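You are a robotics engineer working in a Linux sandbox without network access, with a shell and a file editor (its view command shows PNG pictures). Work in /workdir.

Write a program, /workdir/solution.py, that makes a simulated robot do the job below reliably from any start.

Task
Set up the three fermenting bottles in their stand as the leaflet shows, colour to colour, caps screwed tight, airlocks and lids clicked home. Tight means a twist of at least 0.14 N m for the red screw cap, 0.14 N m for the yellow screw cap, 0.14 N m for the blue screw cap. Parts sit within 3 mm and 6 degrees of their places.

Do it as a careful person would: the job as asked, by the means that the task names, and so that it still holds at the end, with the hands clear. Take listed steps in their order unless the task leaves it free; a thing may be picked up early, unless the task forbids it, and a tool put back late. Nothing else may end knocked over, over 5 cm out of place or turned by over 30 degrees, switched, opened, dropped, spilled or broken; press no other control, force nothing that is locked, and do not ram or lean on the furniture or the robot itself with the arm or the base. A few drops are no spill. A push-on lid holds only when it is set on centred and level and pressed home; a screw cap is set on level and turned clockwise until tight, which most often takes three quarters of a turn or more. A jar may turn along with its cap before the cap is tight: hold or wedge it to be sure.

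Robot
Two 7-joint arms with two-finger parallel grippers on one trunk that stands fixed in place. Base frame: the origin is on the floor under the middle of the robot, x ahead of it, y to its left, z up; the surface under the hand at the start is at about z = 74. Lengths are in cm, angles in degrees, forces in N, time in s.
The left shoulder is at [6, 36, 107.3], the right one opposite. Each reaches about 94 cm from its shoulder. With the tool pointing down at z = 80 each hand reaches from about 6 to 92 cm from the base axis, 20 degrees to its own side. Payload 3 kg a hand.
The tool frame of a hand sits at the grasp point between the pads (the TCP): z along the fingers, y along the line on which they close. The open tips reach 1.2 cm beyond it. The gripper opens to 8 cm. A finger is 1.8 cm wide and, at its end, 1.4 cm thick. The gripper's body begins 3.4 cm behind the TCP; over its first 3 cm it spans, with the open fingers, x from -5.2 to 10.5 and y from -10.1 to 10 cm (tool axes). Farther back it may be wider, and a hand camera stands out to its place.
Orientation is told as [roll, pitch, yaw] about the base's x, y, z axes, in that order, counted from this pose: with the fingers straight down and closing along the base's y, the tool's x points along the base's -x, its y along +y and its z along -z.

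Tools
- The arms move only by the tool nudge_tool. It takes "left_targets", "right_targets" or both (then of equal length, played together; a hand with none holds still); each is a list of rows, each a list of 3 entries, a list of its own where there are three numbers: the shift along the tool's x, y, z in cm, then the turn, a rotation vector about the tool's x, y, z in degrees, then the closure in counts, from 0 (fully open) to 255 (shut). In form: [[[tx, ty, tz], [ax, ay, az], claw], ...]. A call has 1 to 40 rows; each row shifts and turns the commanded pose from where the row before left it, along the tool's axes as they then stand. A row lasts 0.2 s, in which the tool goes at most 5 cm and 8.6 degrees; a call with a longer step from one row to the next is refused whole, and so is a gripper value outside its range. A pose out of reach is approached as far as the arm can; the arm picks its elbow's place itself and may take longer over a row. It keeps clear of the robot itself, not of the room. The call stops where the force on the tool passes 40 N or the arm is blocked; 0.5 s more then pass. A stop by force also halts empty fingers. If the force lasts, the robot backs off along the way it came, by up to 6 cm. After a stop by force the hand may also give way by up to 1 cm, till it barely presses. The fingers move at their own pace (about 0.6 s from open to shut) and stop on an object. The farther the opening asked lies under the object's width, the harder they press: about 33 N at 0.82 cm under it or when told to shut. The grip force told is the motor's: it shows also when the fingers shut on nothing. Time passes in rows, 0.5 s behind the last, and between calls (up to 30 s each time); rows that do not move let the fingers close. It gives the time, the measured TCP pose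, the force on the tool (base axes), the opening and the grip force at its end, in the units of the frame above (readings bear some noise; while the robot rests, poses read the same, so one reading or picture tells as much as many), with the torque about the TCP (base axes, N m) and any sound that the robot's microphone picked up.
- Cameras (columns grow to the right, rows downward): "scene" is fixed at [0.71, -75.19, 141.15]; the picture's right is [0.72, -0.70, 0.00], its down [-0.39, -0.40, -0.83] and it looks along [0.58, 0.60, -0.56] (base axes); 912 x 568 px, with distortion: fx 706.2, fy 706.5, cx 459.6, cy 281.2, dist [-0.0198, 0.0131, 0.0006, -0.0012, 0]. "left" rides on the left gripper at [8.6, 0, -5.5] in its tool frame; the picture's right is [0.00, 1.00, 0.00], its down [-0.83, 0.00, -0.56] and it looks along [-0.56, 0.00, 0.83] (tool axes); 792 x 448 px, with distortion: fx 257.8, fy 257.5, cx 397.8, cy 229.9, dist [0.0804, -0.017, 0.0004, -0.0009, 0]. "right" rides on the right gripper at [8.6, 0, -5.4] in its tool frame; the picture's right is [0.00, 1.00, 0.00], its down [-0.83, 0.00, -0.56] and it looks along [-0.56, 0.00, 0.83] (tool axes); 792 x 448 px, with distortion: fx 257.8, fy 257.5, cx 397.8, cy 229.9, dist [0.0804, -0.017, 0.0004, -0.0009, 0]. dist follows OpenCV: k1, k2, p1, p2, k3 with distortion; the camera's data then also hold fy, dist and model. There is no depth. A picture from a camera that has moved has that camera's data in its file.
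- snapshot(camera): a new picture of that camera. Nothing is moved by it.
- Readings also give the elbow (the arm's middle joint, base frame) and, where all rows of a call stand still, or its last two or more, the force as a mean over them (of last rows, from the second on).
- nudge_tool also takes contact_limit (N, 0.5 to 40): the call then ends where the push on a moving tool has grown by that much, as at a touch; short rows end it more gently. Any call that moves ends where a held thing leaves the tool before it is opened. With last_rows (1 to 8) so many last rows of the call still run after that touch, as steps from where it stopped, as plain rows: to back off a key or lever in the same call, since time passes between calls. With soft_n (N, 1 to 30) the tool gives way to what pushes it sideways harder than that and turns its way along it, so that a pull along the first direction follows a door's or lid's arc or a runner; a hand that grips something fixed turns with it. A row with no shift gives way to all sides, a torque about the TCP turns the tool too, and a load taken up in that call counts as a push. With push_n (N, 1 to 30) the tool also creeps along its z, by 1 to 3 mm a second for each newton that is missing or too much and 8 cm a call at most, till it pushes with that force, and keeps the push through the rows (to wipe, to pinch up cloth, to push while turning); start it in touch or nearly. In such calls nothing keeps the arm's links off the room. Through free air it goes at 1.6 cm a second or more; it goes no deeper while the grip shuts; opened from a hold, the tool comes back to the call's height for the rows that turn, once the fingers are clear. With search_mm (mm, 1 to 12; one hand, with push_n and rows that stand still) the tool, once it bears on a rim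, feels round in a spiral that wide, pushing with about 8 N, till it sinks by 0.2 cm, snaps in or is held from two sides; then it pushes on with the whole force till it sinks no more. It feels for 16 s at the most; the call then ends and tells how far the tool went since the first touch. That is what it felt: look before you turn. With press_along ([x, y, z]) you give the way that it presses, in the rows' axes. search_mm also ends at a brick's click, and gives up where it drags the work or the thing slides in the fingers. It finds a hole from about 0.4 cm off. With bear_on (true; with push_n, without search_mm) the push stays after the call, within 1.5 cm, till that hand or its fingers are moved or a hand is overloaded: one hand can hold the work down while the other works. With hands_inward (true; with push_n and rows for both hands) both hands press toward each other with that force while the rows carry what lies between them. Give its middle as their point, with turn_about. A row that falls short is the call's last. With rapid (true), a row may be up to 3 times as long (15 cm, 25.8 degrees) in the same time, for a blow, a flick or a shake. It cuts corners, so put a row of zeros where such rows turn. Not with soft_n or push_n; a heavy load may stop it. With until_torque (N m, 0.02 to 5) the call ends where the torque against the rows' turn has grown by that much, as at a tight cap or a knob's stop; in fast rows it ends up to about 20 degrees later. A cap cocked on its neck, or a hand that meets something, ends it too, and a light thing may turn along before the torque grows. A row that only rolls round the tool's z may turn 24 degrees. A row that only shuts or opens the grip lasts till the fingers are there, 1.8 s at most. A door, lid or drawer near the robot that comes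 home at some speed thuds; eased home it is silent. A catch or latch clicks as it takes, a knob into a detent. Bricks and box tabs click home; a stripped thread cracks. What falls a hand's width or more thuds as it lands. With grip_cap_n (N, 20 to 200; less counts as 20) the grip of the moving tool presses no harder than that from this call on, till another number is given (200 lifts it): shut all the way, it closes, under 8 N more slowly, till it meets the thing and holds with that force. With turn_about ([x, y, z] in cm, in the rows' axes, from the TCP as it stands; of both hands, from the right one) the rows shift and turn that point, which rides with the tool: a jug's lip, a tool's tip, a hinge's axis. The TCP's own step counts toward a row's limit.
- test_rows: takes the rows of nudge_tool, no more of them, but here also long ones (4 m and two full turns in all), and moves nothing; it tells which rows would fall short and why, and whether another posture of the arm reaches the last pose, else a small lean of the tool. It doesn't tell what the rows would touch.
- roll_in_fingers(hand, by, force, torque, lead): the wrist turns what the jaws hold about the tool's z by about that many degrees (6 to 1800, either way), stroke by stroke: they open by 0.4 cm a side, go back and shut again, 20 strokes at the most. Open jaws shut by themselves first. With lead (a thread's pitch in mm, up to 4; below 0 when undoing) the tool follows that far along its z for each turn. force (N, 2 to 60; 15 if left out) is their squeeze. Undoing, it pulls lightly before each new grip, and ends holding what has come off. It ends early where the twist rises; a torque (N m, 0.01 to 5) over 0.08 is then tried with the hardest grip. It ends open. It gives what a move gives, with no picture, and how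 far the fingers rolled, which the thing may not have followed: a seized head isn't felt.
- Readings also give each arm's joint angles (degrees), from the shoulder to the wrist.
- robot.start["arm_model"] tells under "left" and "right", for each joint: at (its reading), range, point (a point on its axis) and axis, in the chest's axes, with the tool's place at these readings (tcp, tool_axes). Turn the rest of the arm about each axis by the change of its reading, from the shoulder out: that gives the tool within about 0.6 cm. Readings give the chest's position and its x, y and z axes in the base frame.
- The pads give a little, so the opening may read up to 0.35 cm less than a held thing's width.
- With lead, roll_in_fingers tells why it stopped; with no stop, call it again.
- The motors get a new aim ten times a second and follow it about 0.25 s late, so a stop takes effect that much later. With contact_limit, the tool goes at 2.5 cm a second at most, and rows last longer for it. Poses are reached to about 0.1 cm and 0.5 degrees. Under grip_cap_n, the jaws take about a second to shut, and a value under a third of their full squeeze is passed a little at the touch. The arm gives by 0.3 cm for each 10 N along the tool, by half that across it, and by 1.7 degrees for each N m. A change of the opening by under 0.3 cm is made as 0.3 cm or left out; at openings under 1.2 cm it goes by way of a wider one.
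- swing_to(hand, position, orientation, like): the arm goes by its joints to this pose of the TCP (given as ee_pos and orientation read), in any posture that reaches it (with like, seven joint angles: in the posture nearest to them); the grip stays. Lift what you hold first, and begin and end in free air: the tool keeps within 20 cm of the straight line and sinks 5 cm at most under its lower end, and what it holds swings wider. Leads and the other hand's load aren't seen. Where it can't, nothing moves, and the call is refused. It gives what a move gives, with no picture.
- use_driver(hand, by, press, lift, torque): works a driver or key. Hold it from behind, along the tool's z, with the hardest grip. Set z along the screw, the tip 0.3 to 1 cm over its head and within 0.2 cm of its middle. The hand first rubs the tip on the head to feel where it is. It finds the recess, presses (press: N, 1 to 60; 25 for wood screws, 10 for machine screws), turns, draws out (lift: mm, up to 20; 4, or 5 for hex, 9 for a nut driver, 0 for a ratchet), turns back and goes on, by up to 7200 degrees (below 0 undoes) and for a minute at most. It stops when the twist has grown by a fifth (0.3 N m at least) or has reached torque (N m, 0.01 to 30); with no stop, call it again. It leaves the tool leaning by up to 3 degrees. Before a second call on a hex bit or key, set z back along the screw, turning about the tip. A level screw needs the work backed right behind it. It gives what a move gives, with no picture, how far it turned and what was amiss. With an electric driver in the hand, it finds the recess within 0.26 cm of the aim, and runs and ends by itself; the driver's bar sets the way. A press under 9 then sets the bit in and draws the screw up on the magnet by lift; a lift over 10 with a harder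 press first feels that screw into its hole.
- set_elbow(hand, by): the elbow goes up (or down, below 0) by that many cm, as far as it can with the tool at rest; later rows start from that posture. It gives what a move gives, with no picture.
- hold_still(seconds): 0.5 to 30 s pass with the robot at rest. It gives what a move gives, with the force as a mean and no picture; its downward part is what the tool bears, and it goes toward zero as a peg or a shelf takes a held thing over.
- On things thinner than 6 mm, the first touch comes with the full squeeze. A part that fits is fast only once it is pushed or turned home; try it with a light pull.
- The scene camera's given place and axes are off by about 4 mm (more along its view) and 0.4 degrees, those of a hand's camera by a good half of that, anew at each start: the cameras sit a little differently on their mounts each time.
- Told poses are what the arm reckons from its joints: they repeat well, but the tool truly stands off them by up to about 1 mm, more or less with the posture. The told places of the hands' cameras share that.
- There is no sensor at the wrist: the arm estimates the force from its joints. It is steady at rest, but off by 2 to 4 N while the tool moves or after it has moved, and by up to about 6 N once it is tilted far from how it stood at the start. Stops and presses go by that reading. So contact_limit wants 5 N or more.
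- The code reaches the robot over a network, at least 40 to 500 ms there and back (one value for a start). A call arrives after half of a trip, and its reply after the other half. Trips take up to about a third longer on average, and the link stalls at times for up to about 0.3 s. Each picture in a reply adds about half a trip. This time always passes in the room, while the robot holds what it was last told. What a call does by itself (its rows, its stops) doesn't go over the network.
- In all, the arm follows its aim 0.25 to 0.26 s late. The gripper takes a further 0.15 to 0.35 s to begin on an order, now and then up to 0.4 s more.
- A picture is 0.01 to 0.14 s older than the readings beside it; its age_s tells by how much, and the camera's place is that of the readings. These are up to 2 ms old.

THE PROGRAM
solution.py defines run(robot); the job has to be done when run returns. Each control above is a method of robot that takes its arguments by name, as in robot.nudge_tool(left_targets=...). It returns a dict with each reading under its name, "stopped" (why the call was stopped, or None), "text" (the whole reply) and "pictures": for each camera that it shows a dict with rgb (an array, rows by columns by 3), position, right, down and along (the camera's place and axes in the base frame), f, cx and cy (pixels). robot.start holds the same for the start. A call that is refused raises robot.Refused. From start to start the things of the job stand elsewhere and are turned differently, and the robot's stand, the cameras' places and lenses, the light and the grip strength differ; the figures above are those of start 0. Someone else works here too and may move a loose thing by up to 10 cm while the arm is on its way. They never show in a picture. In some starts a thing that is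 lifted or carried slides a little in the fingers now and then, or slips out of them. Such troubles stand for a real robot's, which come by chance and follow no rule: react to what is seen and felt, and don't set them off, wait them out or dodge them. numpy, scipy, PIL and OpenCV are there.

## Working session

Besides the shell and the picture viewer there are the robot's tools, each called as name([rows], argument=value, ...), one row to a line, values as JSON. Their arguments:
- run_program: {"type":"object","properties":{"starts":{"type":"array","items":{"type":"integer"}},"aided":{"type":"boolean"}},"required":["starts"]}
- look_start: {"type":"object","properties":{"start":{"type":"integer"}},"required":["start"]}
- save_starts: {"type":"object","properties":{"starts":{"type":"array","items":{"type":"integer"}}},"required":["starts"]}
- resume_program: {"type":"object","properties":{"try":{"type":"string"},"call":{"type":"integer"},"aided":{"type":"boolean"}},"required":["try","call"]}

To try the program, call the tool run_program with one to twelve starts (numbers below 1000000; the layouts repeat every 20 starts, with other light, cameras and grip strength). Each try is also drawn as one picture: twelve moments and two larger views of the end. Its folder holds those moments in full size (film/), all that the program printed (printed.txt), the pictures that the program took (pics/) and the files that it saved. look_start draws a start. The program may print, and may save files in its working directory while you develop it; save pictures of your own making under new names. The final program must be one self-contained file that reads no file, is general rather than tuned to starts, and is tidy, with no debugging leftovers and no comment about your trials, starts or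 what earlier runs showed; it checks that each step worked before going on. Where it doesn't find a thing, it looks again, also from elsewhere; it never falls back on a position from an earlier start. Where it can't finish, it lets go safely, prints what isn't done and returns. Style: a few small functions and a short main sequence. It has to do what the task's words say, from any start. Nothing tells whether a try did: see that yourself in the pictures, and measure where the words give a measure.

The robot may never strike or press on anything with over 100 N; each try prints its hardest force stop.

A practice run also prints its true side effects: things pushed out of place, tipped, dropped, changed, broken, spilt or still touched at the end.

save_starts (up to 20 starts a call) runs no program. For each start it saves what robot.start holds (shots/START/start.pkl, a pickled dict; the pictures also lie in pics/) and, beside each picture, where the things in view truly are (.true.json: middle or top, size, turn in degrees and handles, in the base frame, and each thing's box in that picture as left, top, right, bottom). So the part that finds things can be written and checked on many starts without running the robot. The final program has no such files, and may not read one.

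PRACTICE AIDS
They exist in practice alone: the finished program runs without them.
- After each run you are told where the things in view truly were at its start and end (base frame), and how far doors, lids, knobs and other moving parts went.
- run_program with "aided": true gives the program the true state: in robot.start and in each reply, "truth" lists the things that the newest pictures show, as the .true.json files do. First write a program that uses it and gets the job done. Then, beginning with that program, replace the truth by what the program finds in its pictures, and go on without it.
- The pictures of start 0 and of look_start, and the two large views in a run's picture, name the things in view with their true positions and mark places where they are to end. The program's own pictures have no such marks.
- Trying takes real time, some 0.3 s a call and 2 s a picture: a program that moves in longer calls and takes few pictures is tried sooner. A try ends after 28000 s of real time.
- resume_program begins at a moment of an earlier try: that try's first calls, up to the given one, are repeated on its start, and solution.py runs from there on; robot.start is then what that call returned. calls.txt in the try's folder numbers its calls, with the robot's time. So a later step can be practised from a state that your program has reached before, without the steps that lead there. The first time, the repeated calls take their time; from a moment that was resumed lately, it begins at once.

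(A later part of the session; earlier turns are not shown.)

```bash
cd /workdir && ls -la . src dev && wc -l src/* && cat src/a_model.py src/b_see.py
```

```text
.:
total 88
drwxr-xr-x  8 agent agent  4096 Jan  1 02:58 .
drwxr-xr-x 22 root  root   4096 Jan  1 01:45 ..
drwxr-xr-x  2 agent agent  4096 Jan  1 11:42 dev
drwxr-xr-x  2 agent agent  4096 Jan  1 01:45 pics
drwxr-xr-x 37 agent agent  4096 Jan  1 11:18 runs
drwxr-xr-x 22 agent agent  4096 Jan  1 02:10 shots
-rw-r--r--  1 agent agent 54647 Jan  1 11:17 solution.py
drwxr-xr-x  2 agent agent  4096 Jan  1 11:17 src
drwxr-xr-x  3 agent agent  4096 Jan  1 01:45 start0

dev:
total 148
drwxr-xr-x 2 agent agent 4096 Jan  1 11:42 .
drwxr-xr-x 8 agent agent 4096 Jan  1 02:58 ..
-rw-r--r-- 1 agent agent 2646 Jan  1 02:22 base.py
-rw-r--r-- 1 agent agent  465 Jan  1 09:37 build.py
-rw-r--r-- 1 agent agent 1207 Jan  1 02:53 data.py
-rw-r--r-- 1 agent agent 3805 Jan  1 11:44 debug.py
-rw-r--r-- 1 agent agent  562 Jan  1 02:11 e1.py
-rw-r--r-- 1 agent agent 1306 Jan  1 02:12 e2.py
-rw-r--r-- 1 agent agent 1137 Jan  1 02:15 e3.py
-rw-r--r-- 1 agent agent  911 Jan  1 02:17 e4.py
-rw-r--r-- 1 agent agent 1916 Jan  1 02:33 e5.py
-rw-r--r-- 1 agent agent 1301 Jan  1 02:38 e6.py
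-rw-r--r-- 1 agent agent 1276 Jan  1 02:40 e7.py
-rw-r--r-- 1 agent agent 1122 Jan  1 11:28 k.py
-rw-r--r-- 1 agent agent  976 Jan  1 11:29 k2.py
-rw-r--r-- 1 agent agent 1899 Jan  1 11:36 k3.py
-rw-r--r-- 1 agent agent 5176 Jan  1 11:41 k4.py
-rw-r--r-- 1 agent agent 1462 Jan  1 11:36 k5.py
-rw-r--r-- 1 agent agent 2211 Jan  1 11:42 k6.py
-rw-r--r-- 1 agent agent 1471 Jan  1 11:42 k7.py
-rw-r--r-- 1 agent agent 1223 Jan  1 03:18 lib.py
-rw-r--r-- 1 agent agent  817 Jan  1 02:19 mont.py
-rw-r--r-- 1 agent agent 1980 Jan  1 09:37 p1.py
-rw-r--r-- 1 agent agent  895 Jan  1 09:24 p2.py
-rw-r--r-- 1 agent agent  779 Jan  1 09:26 p3.py
-rw-r--r-- 1 agent agent  972 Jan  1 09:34 p4.py
-rw-r--r-- 1 agent agent 1749 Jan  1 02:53 t1.py
-rw-r--r-- 1 agent agent  328 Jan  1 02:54 t2.py
-rw-r--r-- 1 agent agent 3830 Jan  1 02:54 t3.py
-rw-r--r-- 1 agent agent  969 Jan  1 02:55 t4.py
-rw-r--r-- 1 agent agent 1578 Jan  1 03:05 t5.py
-rw-r--r-- 1 agent agent 1103 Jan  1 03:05 t6.py
-rw-r--r-- 1 agent agent 1222 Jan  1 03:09 t7.py
-rw-r--r-- 1 agent agent  888 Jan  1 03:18 t8.py
-rw-r--r-- 1 agent agent 1835 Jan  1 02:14 util.py
-rw-r--r-- 1 agent agent  764 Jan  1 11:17 x1.py

src:
total 72
drwxr-xr-x 2 agent agent  4096 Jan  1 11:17 .
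drwxr-xr-x 8 agent agent  4096 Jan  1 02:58 ..
-rw-r--r-- 1 agent agent  3575 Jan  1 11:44 a_model.py
-rw-r--r-- 1 agent agent  8029 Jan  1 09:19 b_see.py
-rw-r--r-- 1 agent agent  6945 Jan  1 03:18 c_fit.py
-rw-r--r-- 1 agent agent  8292 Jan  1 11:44 d_world.py
-rw-r--r-- 1 agent agent  7668 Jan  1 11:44 e_arm.py
-rw-r--r-- 1 agent agent  6758 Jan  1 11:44 f_plan.py
-rw-r--r-- 1 agent agent 16184 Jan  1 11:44 g_job.py
   99 src/a_model.py
  158 src/b_see.py
  133 src/c_fit.py
  148 src/d_world.py
  178 src/e_arm.py
  138 src/f_plan.py
  361 src/g_job.py
 1215 total
"""Sets up three fermenting bottles in their stand. Lengths in cm, angles in degrees, forces in N."""
from dataclasses import dataclass, field, replace

import cv2
import numpy as np
from scipy import ndimage
from scipy.spatial import cKDTree
from scipy.spatial.transform import Rotation

UP = np.array([0.0, 0.0, 1.0])
TABLE = 74.0
COLOURS = ("yellow", "red", "blue")  # the middle one first, while there is most room round it
STEPS = ("bottle", "ring", "cap", "airlock", "bell", "lid")

# ---------------------------------------------------------------- the parts and the hand

# A part is a pile of tubes about its axis: outer radius, inner radius, from, to, share of its colour.
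TUBES = {
    "bottle": [(2.72, 0, -3.58, -0.08, 1), (2.71, 0, -3.59, -0.07, 0), (2.73, 0, -3.12, -0.62, 1)],
    "ring": [(2.2, 1.57, -0.4, 0.53, 1)],
    "cap": [(1.84, 0, -1.1, 0.68, 1), (0.9, 0.48, 0.68, 1.12, 0), (0.49, 0, 0.68, 0.69, 0)],
    "airlock": [(1.5, 0, -1.19, 2.3, 0.9), (1.25, 0, 2.3, 2.35, 0.9), (1.52, 0, -0.43, 0.16, 1),
                (1.52, 0, 1.06, 1.08, 1), (0.4, 0, -3.02, 3.06, 0.8)],
    "bell": [(0.9, 0, -1.47, 1.53, 1)],
    "lid": [(1.8, 0, -0.92, 1.02, 1)],
}
RADIUS = {"bottle": 2.7, "ring": 2.2, "cap": 1.85, "airlock": 1.5, "bell": 0.9, "lid": 1.8}
HALF = {"bottle": 6.3, "ring": 0.5, "cap": 1.15, "airlock": 3.05, "bell": 1.55, "lid": 1.0}
WIDTH = {"bottle": 3.0, "ring": 4.4, "cap": 3.65, "airlock": 3.0, "bell": 1.8, "lid": 3.6}  # where it is held
# Height of each mounted part's middle over the table.
SEAT = {"bottle": 7.3, "ring": 11.2, "cap": 13.4, "airlock": 15.8, "bell": 17.6, "lid": 18.6}
STAND_SIZE = np.array([25.0, 9.0, 3.0])
HOLE = {"red": -8.0, "yellow": 0.0, "blue": 8.0}
HOLE_RADIUS, STRIP_ASIDE = 2.78, -3.8


@dataclass(eq=False)
class Part:
    """A round part. Its axis points to the end that is on top once it is mounted."""
    kind: str
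    colour: str
    centre: np.ndarray
    axis: np.ndarray
    score: float = 0.0

    def __str__(self):
        return f"{self.colour} {self.kind}"

    @property
    def lying(self):
        return abs(self.axis[2]) < 0.5


def unit(v):
    return v / np.maximum(np.linalg.norm(v, axis=-1, keepdims=True), 1e-9)


def heading(yaw):
    a = np.radians(yaw)
    return np.stack([np.cos(a), np.sin(a), 0 * a], -1)


def azimuth(v):
    return np.degrees(np.arctan2(v[..., 1], v[..., 0]))


def turn(vector):
    return Rotation.from_rotvec(vector, degrees=True).as_matrix()


def across(axis):
    """Two unit vectors square to the axis and to each other."""
    u = unit(np.cross(axis, UP if abs(axis[2]) < 0.9 else [1.0, 0, 0]))
    return u, np.cross(axis, u)


def grid(*ranges):
    return np.stack(np.meshgrid(*ranges, indexing="ij"), -1)


def peak(values):
    return np.unravel_index(values.argmax(), values.shape)


def hand_balls(opening):
    """Balls (x, y, z, radius) that fill the hand, in the tool frame; the first ten are the fingers."""
    finger = [(0.7, 0.5, 0.8), (0.75, -0.4, 0.9), (1.2, -1.4, 1.0), (1.6, -2.3, 1.1), (1.7, -3.2, 1.1)]
    balls = [(0, s * (opening / 2 + y), z, r) for s in (-1, 1) for y, z, r in finger]
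    balls += [(x, y, -4.7, 1.35) for x in (-0.9, 0.9) for y in np.linspace(-9, 9, 11)]
    balls += [(0, y, z, 2.6) for y in np.linspace(-7.8, 7.8, 7) for z in (-6.5, -9)]
    balls += [(-3.8, 0, -5.7, 1.9), (9.3, 0, -6.4, 2.3), (6.5, 0, -8.2, 1.5), (4, 0, -9, 1.5)]
    balls += [(0, 0, z, 5.0) for z in (-13.5, -17, -21, -25)]
    balls += [(5, s * 5, -13, 2.8) for s in (-1, 1)]
    return np.array(balls, float)


HAND = len(hand_balls(0))


# ---------------------------------------------------------------- seeing

def ramp(x, low, high):
    return np.clip((x - low) / (high - low), 0, 1)


class Camera:
    """What is learnt about a hand camera: its white, its shift and turn on the mount, its arm's offset."""

    def __init__(self, picture):
        rgb = picture["rgb"]
        fingers = np.concatenate([rgb[-48:-8, 150:200], rgb[-48:-8, -192:-142]]).reshape(-1, 3)
        self.white = 2.05 * np.median(fingers, 0).astype(np.float32)
        self.fix, self.offset = np.zeros(6), np.zeros(3)


class View:
    """One picture, with a map of each part colour. balls are the fingers, in the base frame."""

    def __init__(self, picture, camera, balls):
        self.lens, self.camera, self.balls = picture, camera, balls
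        self.told_axes = np.array([picture[k] for k in ("right", "down", "along")], float)
        self.rgb = cv2.GaussianBlur(picture["rgb"].astype(np.float32), (0, 0), 0.6) / camera.white
        r, g, b = np.log(self.rgb + 0.02).transpose(2, 0, 1)
        warm, lemon, lit = r - g, g - b, ramp(self.rgb.max(2), 0.07, 0.16)
        self.maps = {
            "red": ramp(warm - 0.8 * np.maximum(lemon, 0), 0.18, 0.62) * lit,
            "yellow": ramp(lemon - 1.1 * warm, 0.1, 0.54) * ramp(warm, 0, 0.08) * lit,
            "blue": ramp(-lemon, 0.02, 0.38) * lit,
            "white": ramp(abs(warm) + abs(lemon), 0.42, 0.2) * ramp(self.rgb[..., 1], 0.15, 0.38),
        }

    @property
    def eye(self):
        return self.lens["position"] + self.camera.offset + self.camera.fix[:3] @ self.told_axes

    @property
    def axes(self):
        return turn(self.camera.fix[3:]).T @ self.told_axes

    def project(self, points):
        x, y, z = np.moveaxis((points - self.eye) @ self.axes.T, -1, 0)
        x, y = x / np.maximum(z, 0.1), y / np.maximum(z, 0.1)
        k1, k2, p1, p2, k3 = self.lens["dist"]
        r2 = np.minimum(x * x + y * y, 3.5)
        k = 1 + r2 * (k1 + r2 * (k2 + r2 * k3))
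        u = x * k + 2 * p1 * x * y + p2 * (r2 + 2 * x * x)
        v = y * k + 2 * p2 * x * y + p1 * (r2 + 2 * y * y)
        return np.stack([self.lens["f"] * u + self.lens["cx"], self.lens["fy"] * v + self.lens["cy"]], -1)

    def ray(self, pixel):
        k = self.lens
        matrix = np.array([[k["f"], 0, k["cx"]], [0, k["fy"], k["cy"]], [0, 0, 1]])
        x, y = cv2.undistortPoints(np.array([[pixel]], float), matrix, np.array(k["dist"], float))[0, 0]
        return np.array([x, y, 1]) @ self.axes

    def at_height(self, ray, z):
        return self.eye + ray * (z - self.eye[2]) / min(ray[2], -1e-3)

    def sample(self, image, points):
        """The image at a two-dimensional array of points."""
        return cv2.remap(image, self.project(points).astype(np.float32), None, cv2.INTER_LINEAR)

    def shows(self, points):
        """Which points are in the picture and not behind a finger."""
        pixels = self.project(points)
        inside = ((pixels > 3) & (pixels < np.array(self.rgb.shape[1::-1]) - 4)).all(-1)
        rays, balls = points - self.eye, self.balls[:, :3] - self.eye
        nearest = unit(rays) @ balls.T
        hit = (balls ** 2).sum(1) - nearest ** 2 < (self.balls[:, 3] + 0.15) ** 2
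        return inside & ~(hit & (nearest < np.linalg.norm(rays, axis=-1)[..., None] + 0.5)).any(-1)

    def blobs(self, colour):
        """Rays through the middles of the patches of a colour."""
        _, _, stats, middles = cv2.connectedComponentsWithStats((self.maps[colour] > 0.35).astype(np.uint8))
        return [self.ray(m) for m, s in zip(middles[1:], stats[1:]) if 25 < s[cv2.CC_STAT_AREA] < 12000]


def cast(parts, eye, rays):
    """How far each unit ray goes till it meets one of the parts, and the share of colour there."""
    depth, paint = np.full(rays.shape[:-1], np.inf), np.zeros(rays.shape[:-1], np.float32)
    for part in parts:
        start = eye - part.centre
        height, climb = start @ part.axis, rays @ part.axis + 1e-9
        slant = 1 - climb ** 2 + 1e-8
        middle = (height * climb - rays @ start) / slant
        miss = start @ start - height ** 2 - slant * middle ** 2
        for outer, inner, low, high, share in TUBES[part.kind]:
            body, bore = (np.sqrt(np.maximum(r * r - miss, 0) / slant) for r in (outer, inner))
            ends = np.sort([(low - height) / climb, (high - height) / climb], 0)
            enter = np.maximum(ends[0], middle - body)
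            enter = np.where(abs(enter - middle) < bore, middle + bore, enter)
            hit = (enter < np.minimum(ends[1], middle + body)) & (enter < depth)
            depth[hit], paint[hit] = enter[hit], share
    return depth, paint


def painted_middle(part):
    return part.centre + part.axis * np.mean(TUBES[part.kind][0][2:4])


def match(view, part, slack):
    """The part, slid level by up to slack to where its colour fits best; its score is the overlap."""
    step, middle = 0.15, painted_middle(part)
    size, play = int((np.hypot(RADIUS[part.kind], min(HALF[part.kind], 3)) + 0.5) / step), int(slack / step)
    axes = np.array(across(unit(middle - view.eye)))
    span = np.arange(-size - play, size + play + 1) * step
    points = middle + grid(span, span) @ axes
    inner = slice(play, len(span) - play)
    depth, paint = cast([part], view.eye, unit(points[inner, inner] - view.eye))
    window = cv2.dilate(np.isfinite(depth).astype(np.float32), cv2.getStructuringElement(cv2.MORPH_ELLIPSE, (9, 9)))
    visible, glassy = view.shows(points[inner, inner]), part.kind in ("bottle", "airlock")
    paint, window = paint * visible, window * visible
    seen = ramp(view.sample(view.maps[part.colour], points), *((0, 0.5) if glassy else (0.4, 0.9)))
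    both, found = cv2.matchTemplate(seen, paint, cv2.TM_CCORR), cv2.matchTemplate(seen ** 2, window, cv2.TM_CCORR)
    overlap = both / (found + (paint ** 2).sum() - both + 1e-6)
    best = peak(overlap)
    moved = view.at_height(middle + (np.array(best) - play) * step @ axes - view.eye, middle[2])
    return replace(part, centre=part.centre + moved - middle, score=float(overlap[best]))


def resting(kind, colour, where, axis):
    """A part that rests on the table with its coloured piece over the given place."""
    part = Part(kind, colour, np.zeros(3), axis)
    part.centre = np.append((where - painted_middle(part))[:2], TABLE + (RADIUS if part.lying else HALF)[kind])
    return part


def apart(a, b):
    return np.linalg.norm((a - b)[..., :2], axis=-1)


def confirm(views, part, slack=0.75):
    """The part as several views see it; near views count most, those that it is hidden from least."""
    fits = [match(v, part, slack) for v in views]
    scores = np.array([p.score for p in fits])
    weights = (0.1 + ramp(scores, 0.4, 0.7)) / [np.sum((v.eye - part.centre) ** 2) for v in views]
    centre = np.average([p.centre for p in fits], 0, weights * (scores + 0.01) ** 3)
    return replace(part, centre=centre, score=np.average(scores, 0, weights))


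def candidates(views, kind, colour, axes, near):
    """All places that near accepts where such a part may rest, with the best of the given axes."""
    height = painted_middle(resting(kind, colour, np.zeros(3), axes[0]))[2]
    spots = [(v, v.at_height(ray, height)) for v in views for ray in v.blobs(colour)]
    rough = [match(v, resting(kind, colour, w, axes[0]), 2.4 if kind == "bottle" else 1.2) for v, w in spots if near(w)]
    tried, found = [], []
    for guess in sorted(rough, key=lambda p: -p.score):
        where = painted_middle(guess)
        good = sorted((v for v in views if v.shows(where)), key=lambda v: np.linalg.norm(v.eye - where))
        if guess.score > 0.4 and good and all(apart(where, w) > 1.2 for w in tried):
            tried.append(where)
            if confirm(good, guess).score > 0.35:
                poses = [confirm(good[:3], resting(kind, colour, where, a), 1.0) for a in axes]
                found.append(confirm(good, max(poses, key=lambda p: p.score)))
    return sorted(found, key=lambda p: -p.score)
```

```bash
cd /workdir && cat src/c_fit.py src/d_world.py
```

```text
# ---------------------------------------------------------------- fitting outlines to edges

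def circle(centre, axis, radius, spacing=0.3):
    """Points on a circle, and its direction at each."""
    u, v = across(axis)
    angle = np.linspace(0, 2 * np.pi, max(8, int(2 * np.pi * radius / spacing)), endpoint=False)[:, None]
    return centre + radius * (np.cos(angle) * u + np.sin(angle) * v), np.cos(angle) * v - np.sin(angle) * u


def line(start, end, spacing=0.3):
    """Points on a line, short of its ends, and its direction at each."""
    shares = np.linspace(0, 1, max(2, int(np.linalg.norm(end - start) / spacing)) + 2)[1:-1, None]
    return start + shares * (end - start), np.tile(unit(end - start), (len(shares), 1))


def visible_edges(view, curves, hiders):
    points, directions = (np.vstack(side) for side in zip(*curves))
    rays = points - view.eye
    clear = cast(hiders, view.eye, unit(rays))[0] > np.linalg.norm(rays, axis=1) - 0.06
    keep = clear & view.shows(points)
    return points[keep], directions[keep]


def part_edges(view, parts, hiders=()):
    """The rims and side outlines of parts that a view shows."""
    curves = []
    for part in parts:
        towards = view.eye - part.centre
        towards -= part.axis * (towards @ part.axis)
        distance, towards = np.linalg.norm(towards), unit(towards)
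        for outer, inner, low, high, _ in TUBES[part.kind]:
            ends = [part.centre + h * part.axis for h in (low, high)]
            curves += [circle(end, part.axis, r) for end in ends for r in (outer, inner) if r]
            if distance > outer:
                lean = outer / distance
                for side in (-1, 1):
                    out = lean * towards + side * np.sqrt(1 - lean ** 2) * np.cross(part.axis, towards)
                    curves.append(line(*(end + (outer + 0.002) * out for end in ends), 0.2))
    return visible_edges(view, curves, [*parts, *hiders])


def nearest_edges(view, pixels, normals, reach):
    """How far along each normal the picture has an edge, and how clear that is (0 to 1)."""
    along = np.arange(-reach - 1, reach + 1.01, 0.5)
    strips = (pixels[:, None] + along[:, None] * normals[:, None]).astype(np.float32)
    profile = cv2.remap(view.rgb, strips, None, cv2.INTER_CUBIC, borderMode=cv2.BORDER_REPLICATE)
    slope = np.linalg.norm(profile[:, 2:] - profile[:, :-2], axis=2)
    before, here, after, along = slope[:, :-2], slope[:, 1:-1], slope[:, 2:], along[2:-2]
    peaks = here * ((here >= before) & (here > after))
    best = np.arange(len(pixels)), np.argmax(np.sqrt(peaks) * np.exp(-0.5 * (along / reach) ** 2), 1)
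    between = 0.25 * (before - after) / np.minimum(before - 2 * here + after, -1e-6)
    return along[best[1]] + np.clip(between[best], -0.5, 0.5), ramp(peaks[best], 0.012, 0.04)


def fit_edges(views, edges, pivot, basis, spread, reaches):
    """Moves a rigid outline onto the pictures' edges.

    spread is how far off it may be: three shifts and three turns about pivot, in the rows of basis, and
    with six more also the camera's fix. Returns the shift, the turn and the share of the outline found.
    """
    pairs = [(v, e) for v, e in zip(views, edges) if len(e[0])]
    spread, first_fix = np.array(spread, float), views[0].camera.fix
    x = np.zeros(len(spread))
    if not pairs:
        return np.zeros(3), np.eye(3), 0.0

    def pixels(x, step=0.0):
        views[0].camera.fix = first_fix + (x[6:] if len(x) > 6 else 0)
        turned = turn(x[3:6] @ basis).T
        return np.vstack([v.project((p + step * d - pivot) @ turned + pivot + x[:3] @ basis) for v, (p, d) in pairs])

    cuts = np.cumsum([len(e[0]) for _, e in pairs])[:-1]
    for reach in reaches:
        start = pixels(x)
        normals = unit(pixels(x, 0.02) - start)[:, ::-1] * [1, -1]
        found = [nearest_edges(v, p, n, reach) for (v, _), p, n in zip(pairs, np.split(start, cuts), np.split(normals, cuts))]
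        miss, clear = np.hstack(found)
        slopes = np.array([((pixels(x + 1e-3 * e) - start) * normals).sum(1) / 1e-3 for e in np.eye(len(x))])
        for _ in range(4):
            weights = 0.25 * clear / (1 + (3 * miss / reach) ** 2)
            change = np.linalg.solve(slopes * weights @ slopes.T + np.diag(spread ** -2), slopes * weights @ miss - x / spread ** 2)
            x, miss = x + change, miss - change @ slopes
    pixels(x)
    return x[:3] @ basis, turn(x[3:6] @ basis), float(np.mean(clear * (abs(miss) < 1)))


def refine(views, parts, spread, reaches=(4, 3, 2, 2), basis=np.eye(3), hiders=()):
    """The last of some rigidly joined parts, after fitting them all to the edges."""
    last = parts[-1]
    edges = [part_edges(v, parts, hiders) for v in views]
    shift, turned, found = fit_edges(views, edges, last.centre, basis, spread, reaches)
    return replace(last, centre=last.centre + shift, axis=turned @ last.axis, score=found)


@dataclass
class Stand:
    """The middle of the stand's top, and the heading from the red hole to the blue one."""
    top: np.ndarray
    yaw: float
    score: float = 0.0

    def at(self, along, aside=0.0):
        return self.top + np.multiply.outer(along, heading(self.yaw)) + np.multiply.outer(aside, heading(self.yaw + 90))

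    def border(self, along, aside, length, width, lift=0.0):
        corners = self.at(along + length / 2 * np.array([-1, 1, 1, -1]), aside + width / 2 * np.array([-1, -1, 1, 1]))
        return [line(a + lift * UP, b + lift * UP, 0.5) for a, b in zip(corners, np.roll(corners, 1, 0))]

    def refined(self, views, spread, reaches, hiders=()):
        curves = self.border(0, 0, *STAND_SIZE[:2])
        for along in HOLE.values():
            curves += [circle(self.at(along), UP, HOLE_RADIUS, 0.5), *self.border(along, STRIP_ASIDE, 6, 1, 0.05)]
        edges = [visible_edges(v, curves, hiders) for v in views]
        shift, turned, found = fit_edges(views, edges, self.top, np.eye(3), spread, reaches)
        return Stand(self.top + shift, self.yaw + azimuth(turned[:, 0]), found)


def find_stand(views):
    """The stand, by its row of red, yellow and blue strips; None where there is none."""
    def strips(stand):
        spots = {c: stand.at(HOLE[c] + np.linspace(-2.5, 2.5, 9), STRIP_ASIDE)[None] for c in COLOURS}
        return sum(min(v.sample(v.maps[c], spots[c]).mean() for c in COLOURS) for v in views)

    guesses = []
    for view in views:
        reds, blues = ([view.at_height(r, TABLE + STAND_SIZE[2]) for r in view.blobs(c)] for c in ("red", "blue"))
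        for red, blue in ((r, b) for r in reds for b in blues if abs(apart(r, b) - 16) < 2):
            yaw = azimuth(blue - red)
            guesses.append(Stand((red + blue) / 2 - STRIP_ASIDE * heading(yaw + 90), yaw))
    fits = [g.refined(views, [2, 2, 1e-3, 1e-3, 1e-3, 5], (6, 5, 4, 3)) for g in sorted(guesses, key=strips)[-5:]]
    return max((f for f in fits if strips(f) > 0.5), key=lambda f: f.score, default=None)


# ---------------------------------------------------------------- what is on the table

CELL = 0.5
FLOOR_PLAN = grid(np.arange(20, 105, CELL), np.arange(-100, 70, CELL), [TABLE])[:, :, 0]
LEAFLET_RISE, LEAFLET_DEPTH, WALL_GAP = 29.5, 10.0, 0.5


def backdrop(views, stand):
    """The feet of the leaflet and of the wall (two points each), from where the table gives way to white."""
    shown = np.array([v.shows(FLOOR_PLAN) for v in views])
    white = (shown * [v.sample(v.maps["white"], FLOOR_PLAN) for v in views]).sum(0) / np.maximum(shown.sum(0), 1)
    rise = np.roll(white, -1, 0) - np.roll(white, 2, 0)
    xs, ys = FLOOR_PLAN[:, 0, 0], FLOOR_PLAN[0, :, 1]
    middle = np.searchsorted(ys, stand.top[1])
    tracks = xs[:, None] + np.linspace(-0.12, 0.12, 25)[:, None, None] * (ys - ys[middle])
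    lines = ndimage.map_coordinates(rise, np.broadcast_arrays((tracks - xs[0]) / CELL, np.arange(len(ys))), order=1)
    right, left = (np.cumsum(half[..., :80] - 0.45, -1) for half in (lines[..., middle::-1], lines[..., middle:]))
    front = peak(np.where(xs > stand.top[0], right.max(-1) + left.max(-1) - 0.5 * xs, -np.inf))
    back = peak(np.where(xs > xs[front[1]] + LEAFLET_DEPTH, lines.sum(-1), -np.inf))
    ends = [middle - right[front].argmax() - 1, middle + left[front].argmax() + 1]
    return [np.array([[track[i], ys[i], TABLE] for i in span])
            for track, span in ((tracks[front], ends), (tracks[back] + WALL_GAP, [0, -1]))]


def sheet(foot, top, spacing):
    """Points all over a four-sided sheet that is swept from the line foot by the vector top."""
    along, up = (np.linspace(0, 1, int(np.linalg.norm(v) / spacing) + 2) for v in (foot[1] - foot[0], top))
    return (foot[0] + grid(along, up) @ [foot[1] - foot[0], top]).reshape(-1, 3)


def agreement(views, points):
    """How well the views agree on the fine detail at a level array of points (0 to 1)."""
    total, squares, count = 0, 0, 0
    for view in views:
        shown = cv2.erode(view.shows(points).astype(np.float32), np.ones((7, 7)))
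        flat = np.log(view.sample(view.rgb, points) + 0.03)
        detail = (flat - cv2.GaussianBlur(flat, (0, 0), 1.5)) * shown[..., None]
        detail /= np.sqrt(cv2.GaussianBlur((detail ** 2).sum(-1), (0, 0), 1.5) + 6e-4)[..., None]
        total, squares, count = total + detail, squares + (detail ** 2).sum(-1), count + shown
    return cv2.GaussianBlur(((total ** 2).sum(-1) - squares) / np.maximum(count * (count - 1), 12), (0, 0), 1.5)


def relief(views):
    """Points on whatever stands on the table: where the views agree better than elsewhere on the same rays."""
    space = FLOOR_PLAN + np.arange(28)[:, None, None, None] * UP
    scores = np.array([agreement(views, level) for level in space])
    likely = (scores > 0.3) & (scores == scores.max(0))
    points, scores, beaten = space[likely], scores[likely], 0
    for view in views:
        shown, best = view.shows(points), np.zeros(view.rgb.shape[:2])
        columns, rows = view.project(points[shown]).astype(int).T
        np.maximum.at(best, (rows, columns), scores[shown])
        best = cv2.dilate(best, np.ones((3, 3)))
        beaten += np.bincount(np.flatnonzero(shown), best[rows, columns] > scores[shown] + 0.15, len(points))
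    points = points[(beaten < 2) & (points[:, 2] > TABLE + 1)]
    squat = points * [1, 1, 0.25]
    return points[cKDTree(squat).query_ball_point(squat, 1.2, return_length=True) >= 18]


def skin(part):
    """Points all over a part."""
    tubes = [(2.7, 0, -6.3, 1.6, 0), (1.7, 0, 1.6, 6.3, 0)] if part.kind == "bottle" else TUBES[part.kind]
    return np.vstack([circle(part.centre + h * part.axis, part.axis, outer, 0.6)[0]
                      for outer, _, low, high, _ in tubes for h in np.linspace(low, high, int(high - low) + 2)])


def resting_axes(kind, fallen):
    lying = list(heading(np.arange(0, 360, 20.0)))
    return lying if kind == "airlock" else [UP] + lying * (fallen and kind != "ring")


@dataclass
class World:
    """The stand, the loose and the mounted parts, all else that is in the hands' way, and spots on the table."""
    stand: Stand
    leaflet: np.ndarray = None
    wall: np.ndarray = None
    clutter: np.ndarray = None
    spots: np.ndarray = None
    loose: list = field(default_factory=list)
    stacks: dict = field(default_factory=lambda: {c: [] for c in COLOURS})

    def open_table(self, points):
        """Which points lie where a loose part can: before the wall, and beside the stand and the leaflet."""
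        x, y = points[..., 0], points[..., 1]
        local = (points - self.stand.top) @ heading(self.stand.yaw + np.array([0, 90])).T
        behind = (x > np.interp(y, *self.leaflet.T[1::-1]) - 0.5) & (y > self.leaflet[0, 1]) & (y < self.leaflet[1, 1])
        inside = (x > 20) & (x < self.wall[:, 0].max()) & (abs(y) < 95)
        return inside & ~behind & (abs(local) > STAND_SIZE[:2] / 2).any(-1)

    def find_parts(self, views, fallen=False):
        """Gives each part that is not mounted yet the place that suits it best, one part to a place."""
        wanted = [(k, "white" if k == "bell" else c) for c in COLOURS for k in STEPS[len(self.stacks[c]):]]
        offers = [p for k, c in sorted(set(wanted)) for p in candidates(views, k, c, resting_axes(k, fallen), self.open_table)]
        self.loose = []
        for part in sorted(offers, key=lambda p: 0.004 * max(0, apart(p.centre, self.stand.top) - 50) - p.score):
            free = all(apart(part.centre, p.centre) > 0.8 * (RADIUS[part.kind] + RADIUS[p.kind]) for p in self.loose)
            if part.score > 0.6 and free and (part.kind, part.colour) in wanted:
                wanted.remove((part.kind, part.colour))
                self.loose.append(part)

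    def find_clutter(self, views):
        tops = relief(views)
        tops = tops[self.open_table(tops)]
        known = cKDTree(np.vstack([self.stand_points(), *map(skin, self.loose)])[:, :2])
        tops = tops[known.query(tops[:, :2])[0] > 2]
        self.clutter = np.vstack([tops[tops[:, 2] - d > TABLE] - d * UP for d in np.arange(0, 28, 1.5)])

    def find_spots(self):
        """Places between the parts, which are sure to be on the table."""
        places = np.array([p.centre[:2] for p in self.loose] + [self.stand.top[:2]])
        middles = np.unique(4 * np.round((places + places[:, None]).reshape(-1, 2) / 8), axis=0)
        spots = np.insert(middles, 2, TABLE, axis=1)
        self.spots = spots[self.open_table(spots) & (spots[:, 0] > places[:, 0].min() + 3)]

    def stand_points(self):
        along, aside = grid(np.linspace(-12.5, 12.5, 41), np.linspace(-4.5, 4.5, 16)).reshape(-1, 2).T
        return np.vstack([self.stand.at(along, aside) - d * UP for d in (0, 1.5)])

    def obstacles(self, without=()):
        parts = [p for p in self.loose + sum(self.stacks.values(), []) if p not in without]
        slant, back = np.array([LEAFLET_DEPTH, 0, LEAFLET_RISE]), np.array([LEAFLET_DEPTH + 6, 0, 0])
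        room = [sheet(self.leaflet, slant, 0.8), sheet(self.leaflet, back, 1.0), sheet(self.wall, 60 * UP, 1.0)]
        return cKDTree(np.vstack([*room, self.clutter, self.stand_points(), *map(skin, parts)]))

    def seat(self, kind, colour):
        """Where a part belongs: on the axis of what is mounted already."""
        stack = self.stacks[colour]
        x, y, _ = stack[-1].centre if stack else self.stand.at(HOLE[colour])
        return Part(kind, "white" if kind == "bell" else colour, np.array([x, y, TABLE + SEAT[kind]]), UP)

    def loose_for(self, seat):
        parts = [p for p in self.loose if (p.kind, p.colour) == (seat.kind, seat.colour)]
        if not parts:
            raise Failed(f"the {seat} is not to be seen")
        return parts

    def stack_for(self, part):
        """The colour of the stack that a part is meant for."""
        return part.colour if part.colour in COLOURS else min(COLOURS, key=lambda c: len(self.stacks[c]))

    def ahead(self, kind):
        """The world as it will be once all parts of this kind are mounted, but with those still lying about too."""
        step = STEPS.index(kind)
        stacks = {c: [self.seat(k, c) for k in STEPS[:step + 1]] for c in COLOURS}
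        return replace(self, stacks=stacks, loose=[p for p in self.loose if p.kind in STEPS[step:]])
```

```bash
cd /workdir && cat src/e_arm.py src/f_plan.py
```

```text
# ---------------------------------------------------------------- moving

# A pose is [x, y, z, roll, pitch, yaw] of the TCP; its yaw counts on past a half turn, as the wrist does.

FAST, SLOW, CREEP = (4.5, 8.0), (1.2, 5.0), (0.4, 3.0)  # cm and degrees to a row
GIVE = 0.04  # cm that the tool falls behind its aim for each N that it presses


class Failed(Exception):
    """A step did not work."""


def frame(poses):
    """The tool's axes at poses, as columns."""
    turned = Rotation.from_euler("xyz", poses[..., 3:].reshape(-1, 3), degrees=True).as_matrix()
    return (turned * [-1, 1, -1]).reshape(*poses.shape[:-1], 3, 3)


def raised(poses, height):
    return poses + np.multiply.outer(height, [0, 0, 1, 0, 0, 0])


def spun(poses, clockwise):
    return poses - np.multiply.outer(clockwise, [0, 0, 0, 0, 0, 1])


def trail(poses, step, swing):
    """Poses from the first through all the others, at most step cm and swing degrees apart."""
    way = [poses[0]]
    for start, end in zip(poses, poses[1:]):
        count = max(np.linalg.norm((end - start).reshape(2, 3), axis=1) / [step, swing])
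        way.extend(np.linspace(start, end, int(count) + 2)[1:])
    return np.array(way)


def carried(poses, points):
    """Where points of the tool frame are at poses."""
    return poses[..., None, :3] + points @ np.swapaxes(frame(poses), -1, -2)


def in_tool(pose, part):
    return replace(part, centre=(part.centre - pose[:3]) @ frame(pose), axis=part.axis @ frame(pose))


def in_room(pose, part):
    return replace(part, centre=pose[:3] + frame(pose) @ part.centre, axis=frame(pose) @ part.axis)


def endwise(held):
    return abs(held.axis[1]) > 0.7


def span(held):
    """The opening at which the fingers hold a part."""
    return 2 * HALF[held.kind] if endwise(held) else WIDTH[held.kind]


class Arm:
    """One arm with its gripper and camera.

    aim is the commanded pose, held the part in the fingers (in the tool frame), shunned the poses that went wrong.
    """

    def __init__(self, robot, side):
        self.robot, self.side, self.sign = robot, side, 1 if side == "left" else -1
        self.shoulder = np.add(robot.start["chest position"], robot.start["arm_model"][side]["point"][0])
        self.camera = Camera(robot.start["pictures"][side])
        self.reply, self.claw, self.held, self.heard = robot.start, 0, None, ""
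        self.aim, self.shunned = self.pose, []

    def read(self, name):
        return np.array(self.reply[f"{self.side}_{name}"], float)

    @property
    def pose(self):
        pose = np.append(self.read("ee_pos") + self.camera.offset, self.read("orientation"))
        yaw = azimuth(pose[:3] - self.shoulder) + self.sign * self.read("joint angles")[6]
        return spun(pose, 360 * round((pose[5] - yaw) / 360))

    def rows(self, poses, pace):
        way = trail([self.aim, *poses], *pace)
        back = np.swapaxes(frame(way[:-1]), 1, 2)
        shifts = (back @ np.diff(way[:, :3], axis=0)[..., None])[..., 0]
        turns = Rotation.from_matrix(back @ frame(way[1:])).as_rotvec(degrees=True)
        return [[s, t, self.claw] for s, t in zip(shifts.tolist(), turns.tolist())]

    def can_follow(self, poses):
        answer = self.robot.test_rows(**{f"{self.side}_targets": self.rows(poses, (40, 60))})
        note_test(self, poses, answer)  # DBG
        return f"{self.side} hand would fall short" not in answer

    def move(self, pose, pace=SLOW, **options):
        """Sends the tool straight toward a pose; tells whether it was stopped on the way."""
        rows = self.rows([pose], pace)
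        while rows:
            self.reply = self.robot.nudge_tool(**{f"{self.side}_targets": rows[:40]}, **options)
            self.heard += self.reply.get("heard", "")
            rows = [] if self.reply["stopped"] else rows[40:]
        self.aim = self.pose if self.reply["stopped"] else pose
        show(self, pose, options)  # DBG
        if self.held and self.read("opening") < span(self.held) - 0.6:
            part, self.held = self.held, None
            raise Failed(f"the {part} slipped out of the fingers")
        return bool(self.reply["stopped"])

    def go(self, *poses, pace=SLOW):
        """Moves through free air, where the tool shows how far off the reckoned aim is."""
        for pose in poses:
            if abs(pose - self.aim).max() > 0.2:
                stopped, miss = self.move(pose, pace), self.pose - pose
                if stopped or np.linalg.norm(miss[:3]) > 1.5:
                    self.aim = self.pose
                    self.shunned.append(pose)
                    raise Failed(f"the {self.side} arm did not get where it was sent")
                self.aim = pose + miss * (1 if abs(miss).max() > 2 or abs(miss[:3]).max() > 0.2 else 0.3)

    def lower(self, pose):
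        """Moves down to a pose, or until the tool rests on something; returns how far it stayed above."""
        for _ in range(5):
            before = self.pose[2]
            if not self.move(pose, CREEP, contact_limit=6):
                break
            self.aim = raised(pose, self.pose[2] - pose[2])
            if before - self.pose[2] < 0.1:
                break
        return self.pose[2] - pose[2]

    def press(self, force, clockwise=0.0):
        """Sets the aim deeper or higher so that the tool bears down with about that force."""
        deeper = np.clip(GIVE * (force - self.read("wrist_force")[2]), -0.3, 0.6)
        if self.move(spun(raised(self.aim, -deeper), clockwise), (0.2, 8)):
            raise Failed(f"the {self.side} hand pressed too hard")

    def grip(self, width):
        self.claw = int(255 * (1 - min(width, 8) / 8))
        self.move(self.aim)

    def release(self, width):
        """Takes the push off, then opens the fingers."""
        if np.linalg.norm((self.pose - self.aim)[:3]) > 0.15:
            self.move(self.pose)
        self.held = None
        self.grip(width)

    def look(self):
        picture = self.robot.snapshot(camera=self.side)["pictures"][self.side]
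        fingers = hand_balls(self.read("opening"))[:10]
        fingers[:, :3] = carried(self.pose, fingers[:, :3])
        keep(self, picture, fingers)  # DBG
        return View(picture, self.camera, fingers)

    def balls(self):
        """Balls that fill the hand and what it holds."""
        hand, held = hand_balls(self.read("opening")), self.held
        if held is None:
            return hand
        radius, half = RADIUS[held.kind], HALF[held.kind]
        heights = np.linspace(-1, 1, int(2 * half / radius) + 1) * max(half - 0.7 * radius, 0)
        return np.vstack([hand, [[*(held.centre + h * held.axis), radius] for h in heights]])

    def twist(self, poses):
        """How far the last joint stands from the middle of its range."""
        return poses[..., 5] - azimuth(poses[..., :3] - self.shoulder) + 45 * self.sign

    def wound(self, poses):
        """The same poses, with their yaws counted as the wrist can take them."""
        return spun(poses, 360 * np.round(self.twist(poses) / 360))

    def strain(self, poses):
        """A cost that rises toward the ends of the arm's reach and of its last joint's range, and near shunned poses."""
        fingers = frame(poses)[..., 2]
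        flange = poses[..., :3] - 20.7 * fingers - self.shoulder
        reach = np.linalg.norm(flange - 8.8 * unit(np.cross(fingers, np.cross(UP, flange))), axis=-1)
        margins = np.array([(72 - reach) / 1.2, (reach - 16) / 3, (164 - abs(self.twist(poses))) / 10])
        again = sum((abs(poses - pose) < [5, 5, 20, 9, 9, 35]).all(-1) for pose in self.shunned)
        return 4 * np.exp(-margins.clip(-9)).sum(0) + 1.5 * again


# ---------------------------------------------------------------- planning

# Where a part is held: how far up its axis, and how far beyond the TCP that point lies.
HOLD = {"bottle": (5.0, 0), "ring": (0.15, 0.8), "cap": (-0.1, 0.5), "airlock": (0.7, 0), "bell": (1.05, 0.6), "lid": (0.05, 0.5)}
PLAY, ROOMY = 1.2, 2.3  # how much wider than a part the fingers open, on the table and at the stand
HOVER = 6.0
EASY, AWKWARD, TOO_DEAR = 2.0, 3.5, 9.0
YAWS, PITCHES = np.arange(0, 360, 10.0), (-36, -26, -20, -12, 0, 12, 20, 28, 36, 46)


def clearance(obstacles, poses, balls):
    """For each pose, how near the balls, carried to it, come to anything."""
    points = carried(poses, balls[:, :3])
    gaps = obstacles.query(points, distance_upper_bound=10)[0]
    gaps[..., 10:HAND] = np.minimum(gaps, points[..., 2] - TABLE)[..., 10:HAND]
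    return (gaps - balls[:, 3]).min(-1)


def ranked(arm, obstacles, poses, opening):
    """(cost, pose) for coming down on each of the poses with the fingers at that opening, the cheapest first."""
    poses = arm.wound(poses)
    costs = arm.strain(poses) + 0.002 * abs(arm.twist(poses)) + 0.012 * abs(poses[:, 4])
    poses, costs = poses[costs < TOO_DEAR], costs[costs < TOO_DEAR]
    if len(poses):
        descents = raised(poses[:, None], np.linspace(0, HOVER, 3))
        costs += 6 * np.exp(-clearance(obstacles, descents, hand_balls(opening)).min(1) / 0.6)
    return [(costs[i], poses[i]) for i in costs.argsort() if costs[i] < TOO_DEAR]


def posed(pitch, yaws):
    return grid([0.0], [0], [0], [0], [pitch], yaws).reshape(-1, 6)


def grasps(part, pitch, yaws):
    """Poses at which the fingers hold a part, with their tips clear of the table."""
    poses = posed(pitch, yaws)
    height, depth = (0, 0) if endwise(in_tool(poses[0], part)) else HOLD[part.kind]
    poses[:, :3] = part.centre + height * part.axis - depth * frame(poses)[..., 2]
    lowest = 1.2 * np.cos(np.radians(pitch)) + 0.9 * abs(np.sin(np.radians(pitch)))
    poses[:, 2] = np.maximum(poses[:, 2], TABLE + 0.2 + lowest)
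    return poses


def ways_to_grasp(arms, world, part):
    """(cost, arm, ranked grasps) for each way in which the part can sit in the fingers, the cheapest first."""
    obstacles, found = world.obstacles([part]), []
    sides = range(0, 360, 180 if part.kind == "bottle" else 90)
    for yaws in [[azimuth(part.axis) + side] for side in sides] if part.lying else [YAWS]:
        for poses in (grasps(part, pitch, yaws) for pitch in PITCHES):
            held = in_tool(poses[0], part)
            found += [(picks[0][0] + endwise(held), arm, picks) for arm in arms
                      if (picks := ranked(arm, obstacles, poses, span(held) + PLAY))]
    return sorted(found, key=lambda way: way[0])


def upright_pitch(held):
    return np.degrees(np.arctan2(held.axis[0], -held.axis[2]))


def settings(held, centre, pitch, yaws):
    """Poses that bring a held part's middle to a place."""
    poses = posed(pitch, yaws)
    poses[:, :3] = centre - frame(poses) @ held.centre
    return poses


def ways_to_seat(arm, obstacles, held, seat):
    if endwise(held) or abs(upright_pitch(held)) > 80:
        return []
    return ranked(arm, obstacles, settings(held, seat.centre, upright_pitch(held), YAWS), span(held) + ROOMY)


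def plans(arms, world, part, colour):
    """(cost, arm, ranked grasps, ranked poses on the seat) for mounting a part in one go, the cheapest first."""
    obstacles, seat, found = world.obstacles(world.stacks[colour]), world.seat(part.kind, colour), []
    for cost, arm, picks in ways_to_grasp(arms, world, part):
        if len(found) < 6 and (puts := ways_to_seat(arm, obstacles, in_tool(picks[0][1], part), seat)):
            found.append((cost + puts[0][0], arm, picks, puts))
    return sorted(found, key=lambda plan: plan[0])


def cheapest(options):
    return options[0][0] if options else TOO_DEAR


def resting_pitch(held):
    """The pitch at which the held part can be put on the table: upright where that is possible."""
    pitch = upright_pitch(held)
    if endwise(held):
        return 0.0
    return pitch if abs(pitch) < 55 and held.kind != "airlock" else pitch - np.copysign(90, pitch)


def ways_to_put_aside(arms, arm, world):
    """Ranked poses that put the held part on free table, from where it is easy to mount."""
    held, pitch, obstacles, found = arm.held, resting_pitch(arm.held), world.obstacles(), []
    later, part, colour = world.ahead(held.kind), in_room(posed(pitch, [0])[0], held), world.stack_for(held)
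    room = obstacles.query(world.spots + 2 * UP)[0].clip(max=8) - 0.03 * apart(world.spots, world.stand.top)
    for spot in world.spots[np.argsort(-room)[:12]]:
        poses = settings(held, spot + UP * (RADIUS if part.lying else HALF)[held.kind], pitch, YAWS[::3])
        for cost, pose in ranked(arm, obstacles, poses, span(held) + PLAY)[:8 if part.lying else 1]:
            found.append((cost + cheapest(plans(arms, later, in_room(pose, held), colour)), pose))
        found.sort(key=lambda way: way[0])
        if cheapest(found) < EASY:
            break
    return found


def longest_stroke(arm, world, cap):
    """The longest clockwise turn that the hand can make on a cap: its degrees and its first pose."""
    free = ranked(arm, world.obstacles(world.stacks[cap.colour]), grasps(cap, 0, YAWS), WIDTH["cap"] + ROOMY)
    poses = sorted((pose for cost, pose in free if cost < EASY), key=lambda pose: pose[5])
    runs = np.split(np.reshape(poses, (-1, 6)), np.flatnonzero(np.diff([pose[5] for pose in poses]) > 11) + 1)
    run = max(runs, key=len)
    return (run[-1, 5] - run[0, 5], run[-1]) if len(run) else (0, None)


def routes(arm, obstacles, goal):
    """Ways to a pose, up, across and down, perhaps drawn back on the way; the safest first."""
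    ways, balls = [], arm.balls()
    for height, farthest in grid([99, 104, 109], [100, 70, 60, 50, 40]).reshape(-1, 2):
        corners = np.array([arm.aim, goal])
        corners[:, 0], corners[:, 2] = corners[:, 0].clip(max=farthest), corners[:, 2].clip(min=height)
        way = trail([arm.aim, *corners, goal], 2.5, 12)
        cost = 6 * np.exp(-clearance(obstacles, way, balls) / 1.2).sum() + arm.strain(way).max() + 0.02 * len(way)
        ways.append((cost, [*corners, goal]))
    return [way for _, way in sorted(ways, key=lambda way: way[0])]


def reachable(arm, choices):
    """The cheapest of the ranked poses that the arm confirms it can come down on, or None."""
    for _, pose in choices[:1] + choices[1:12:2]:
        corners = np.array([arm.aim, pose])
        corners[:, 0], corners[:, 2] = corners[:, 0].clip(max=60), corners[:, 2].clip(min=104)
        if arm.can_follow([*corners, raised(pose, HOVER), pose]):
            return pose
```

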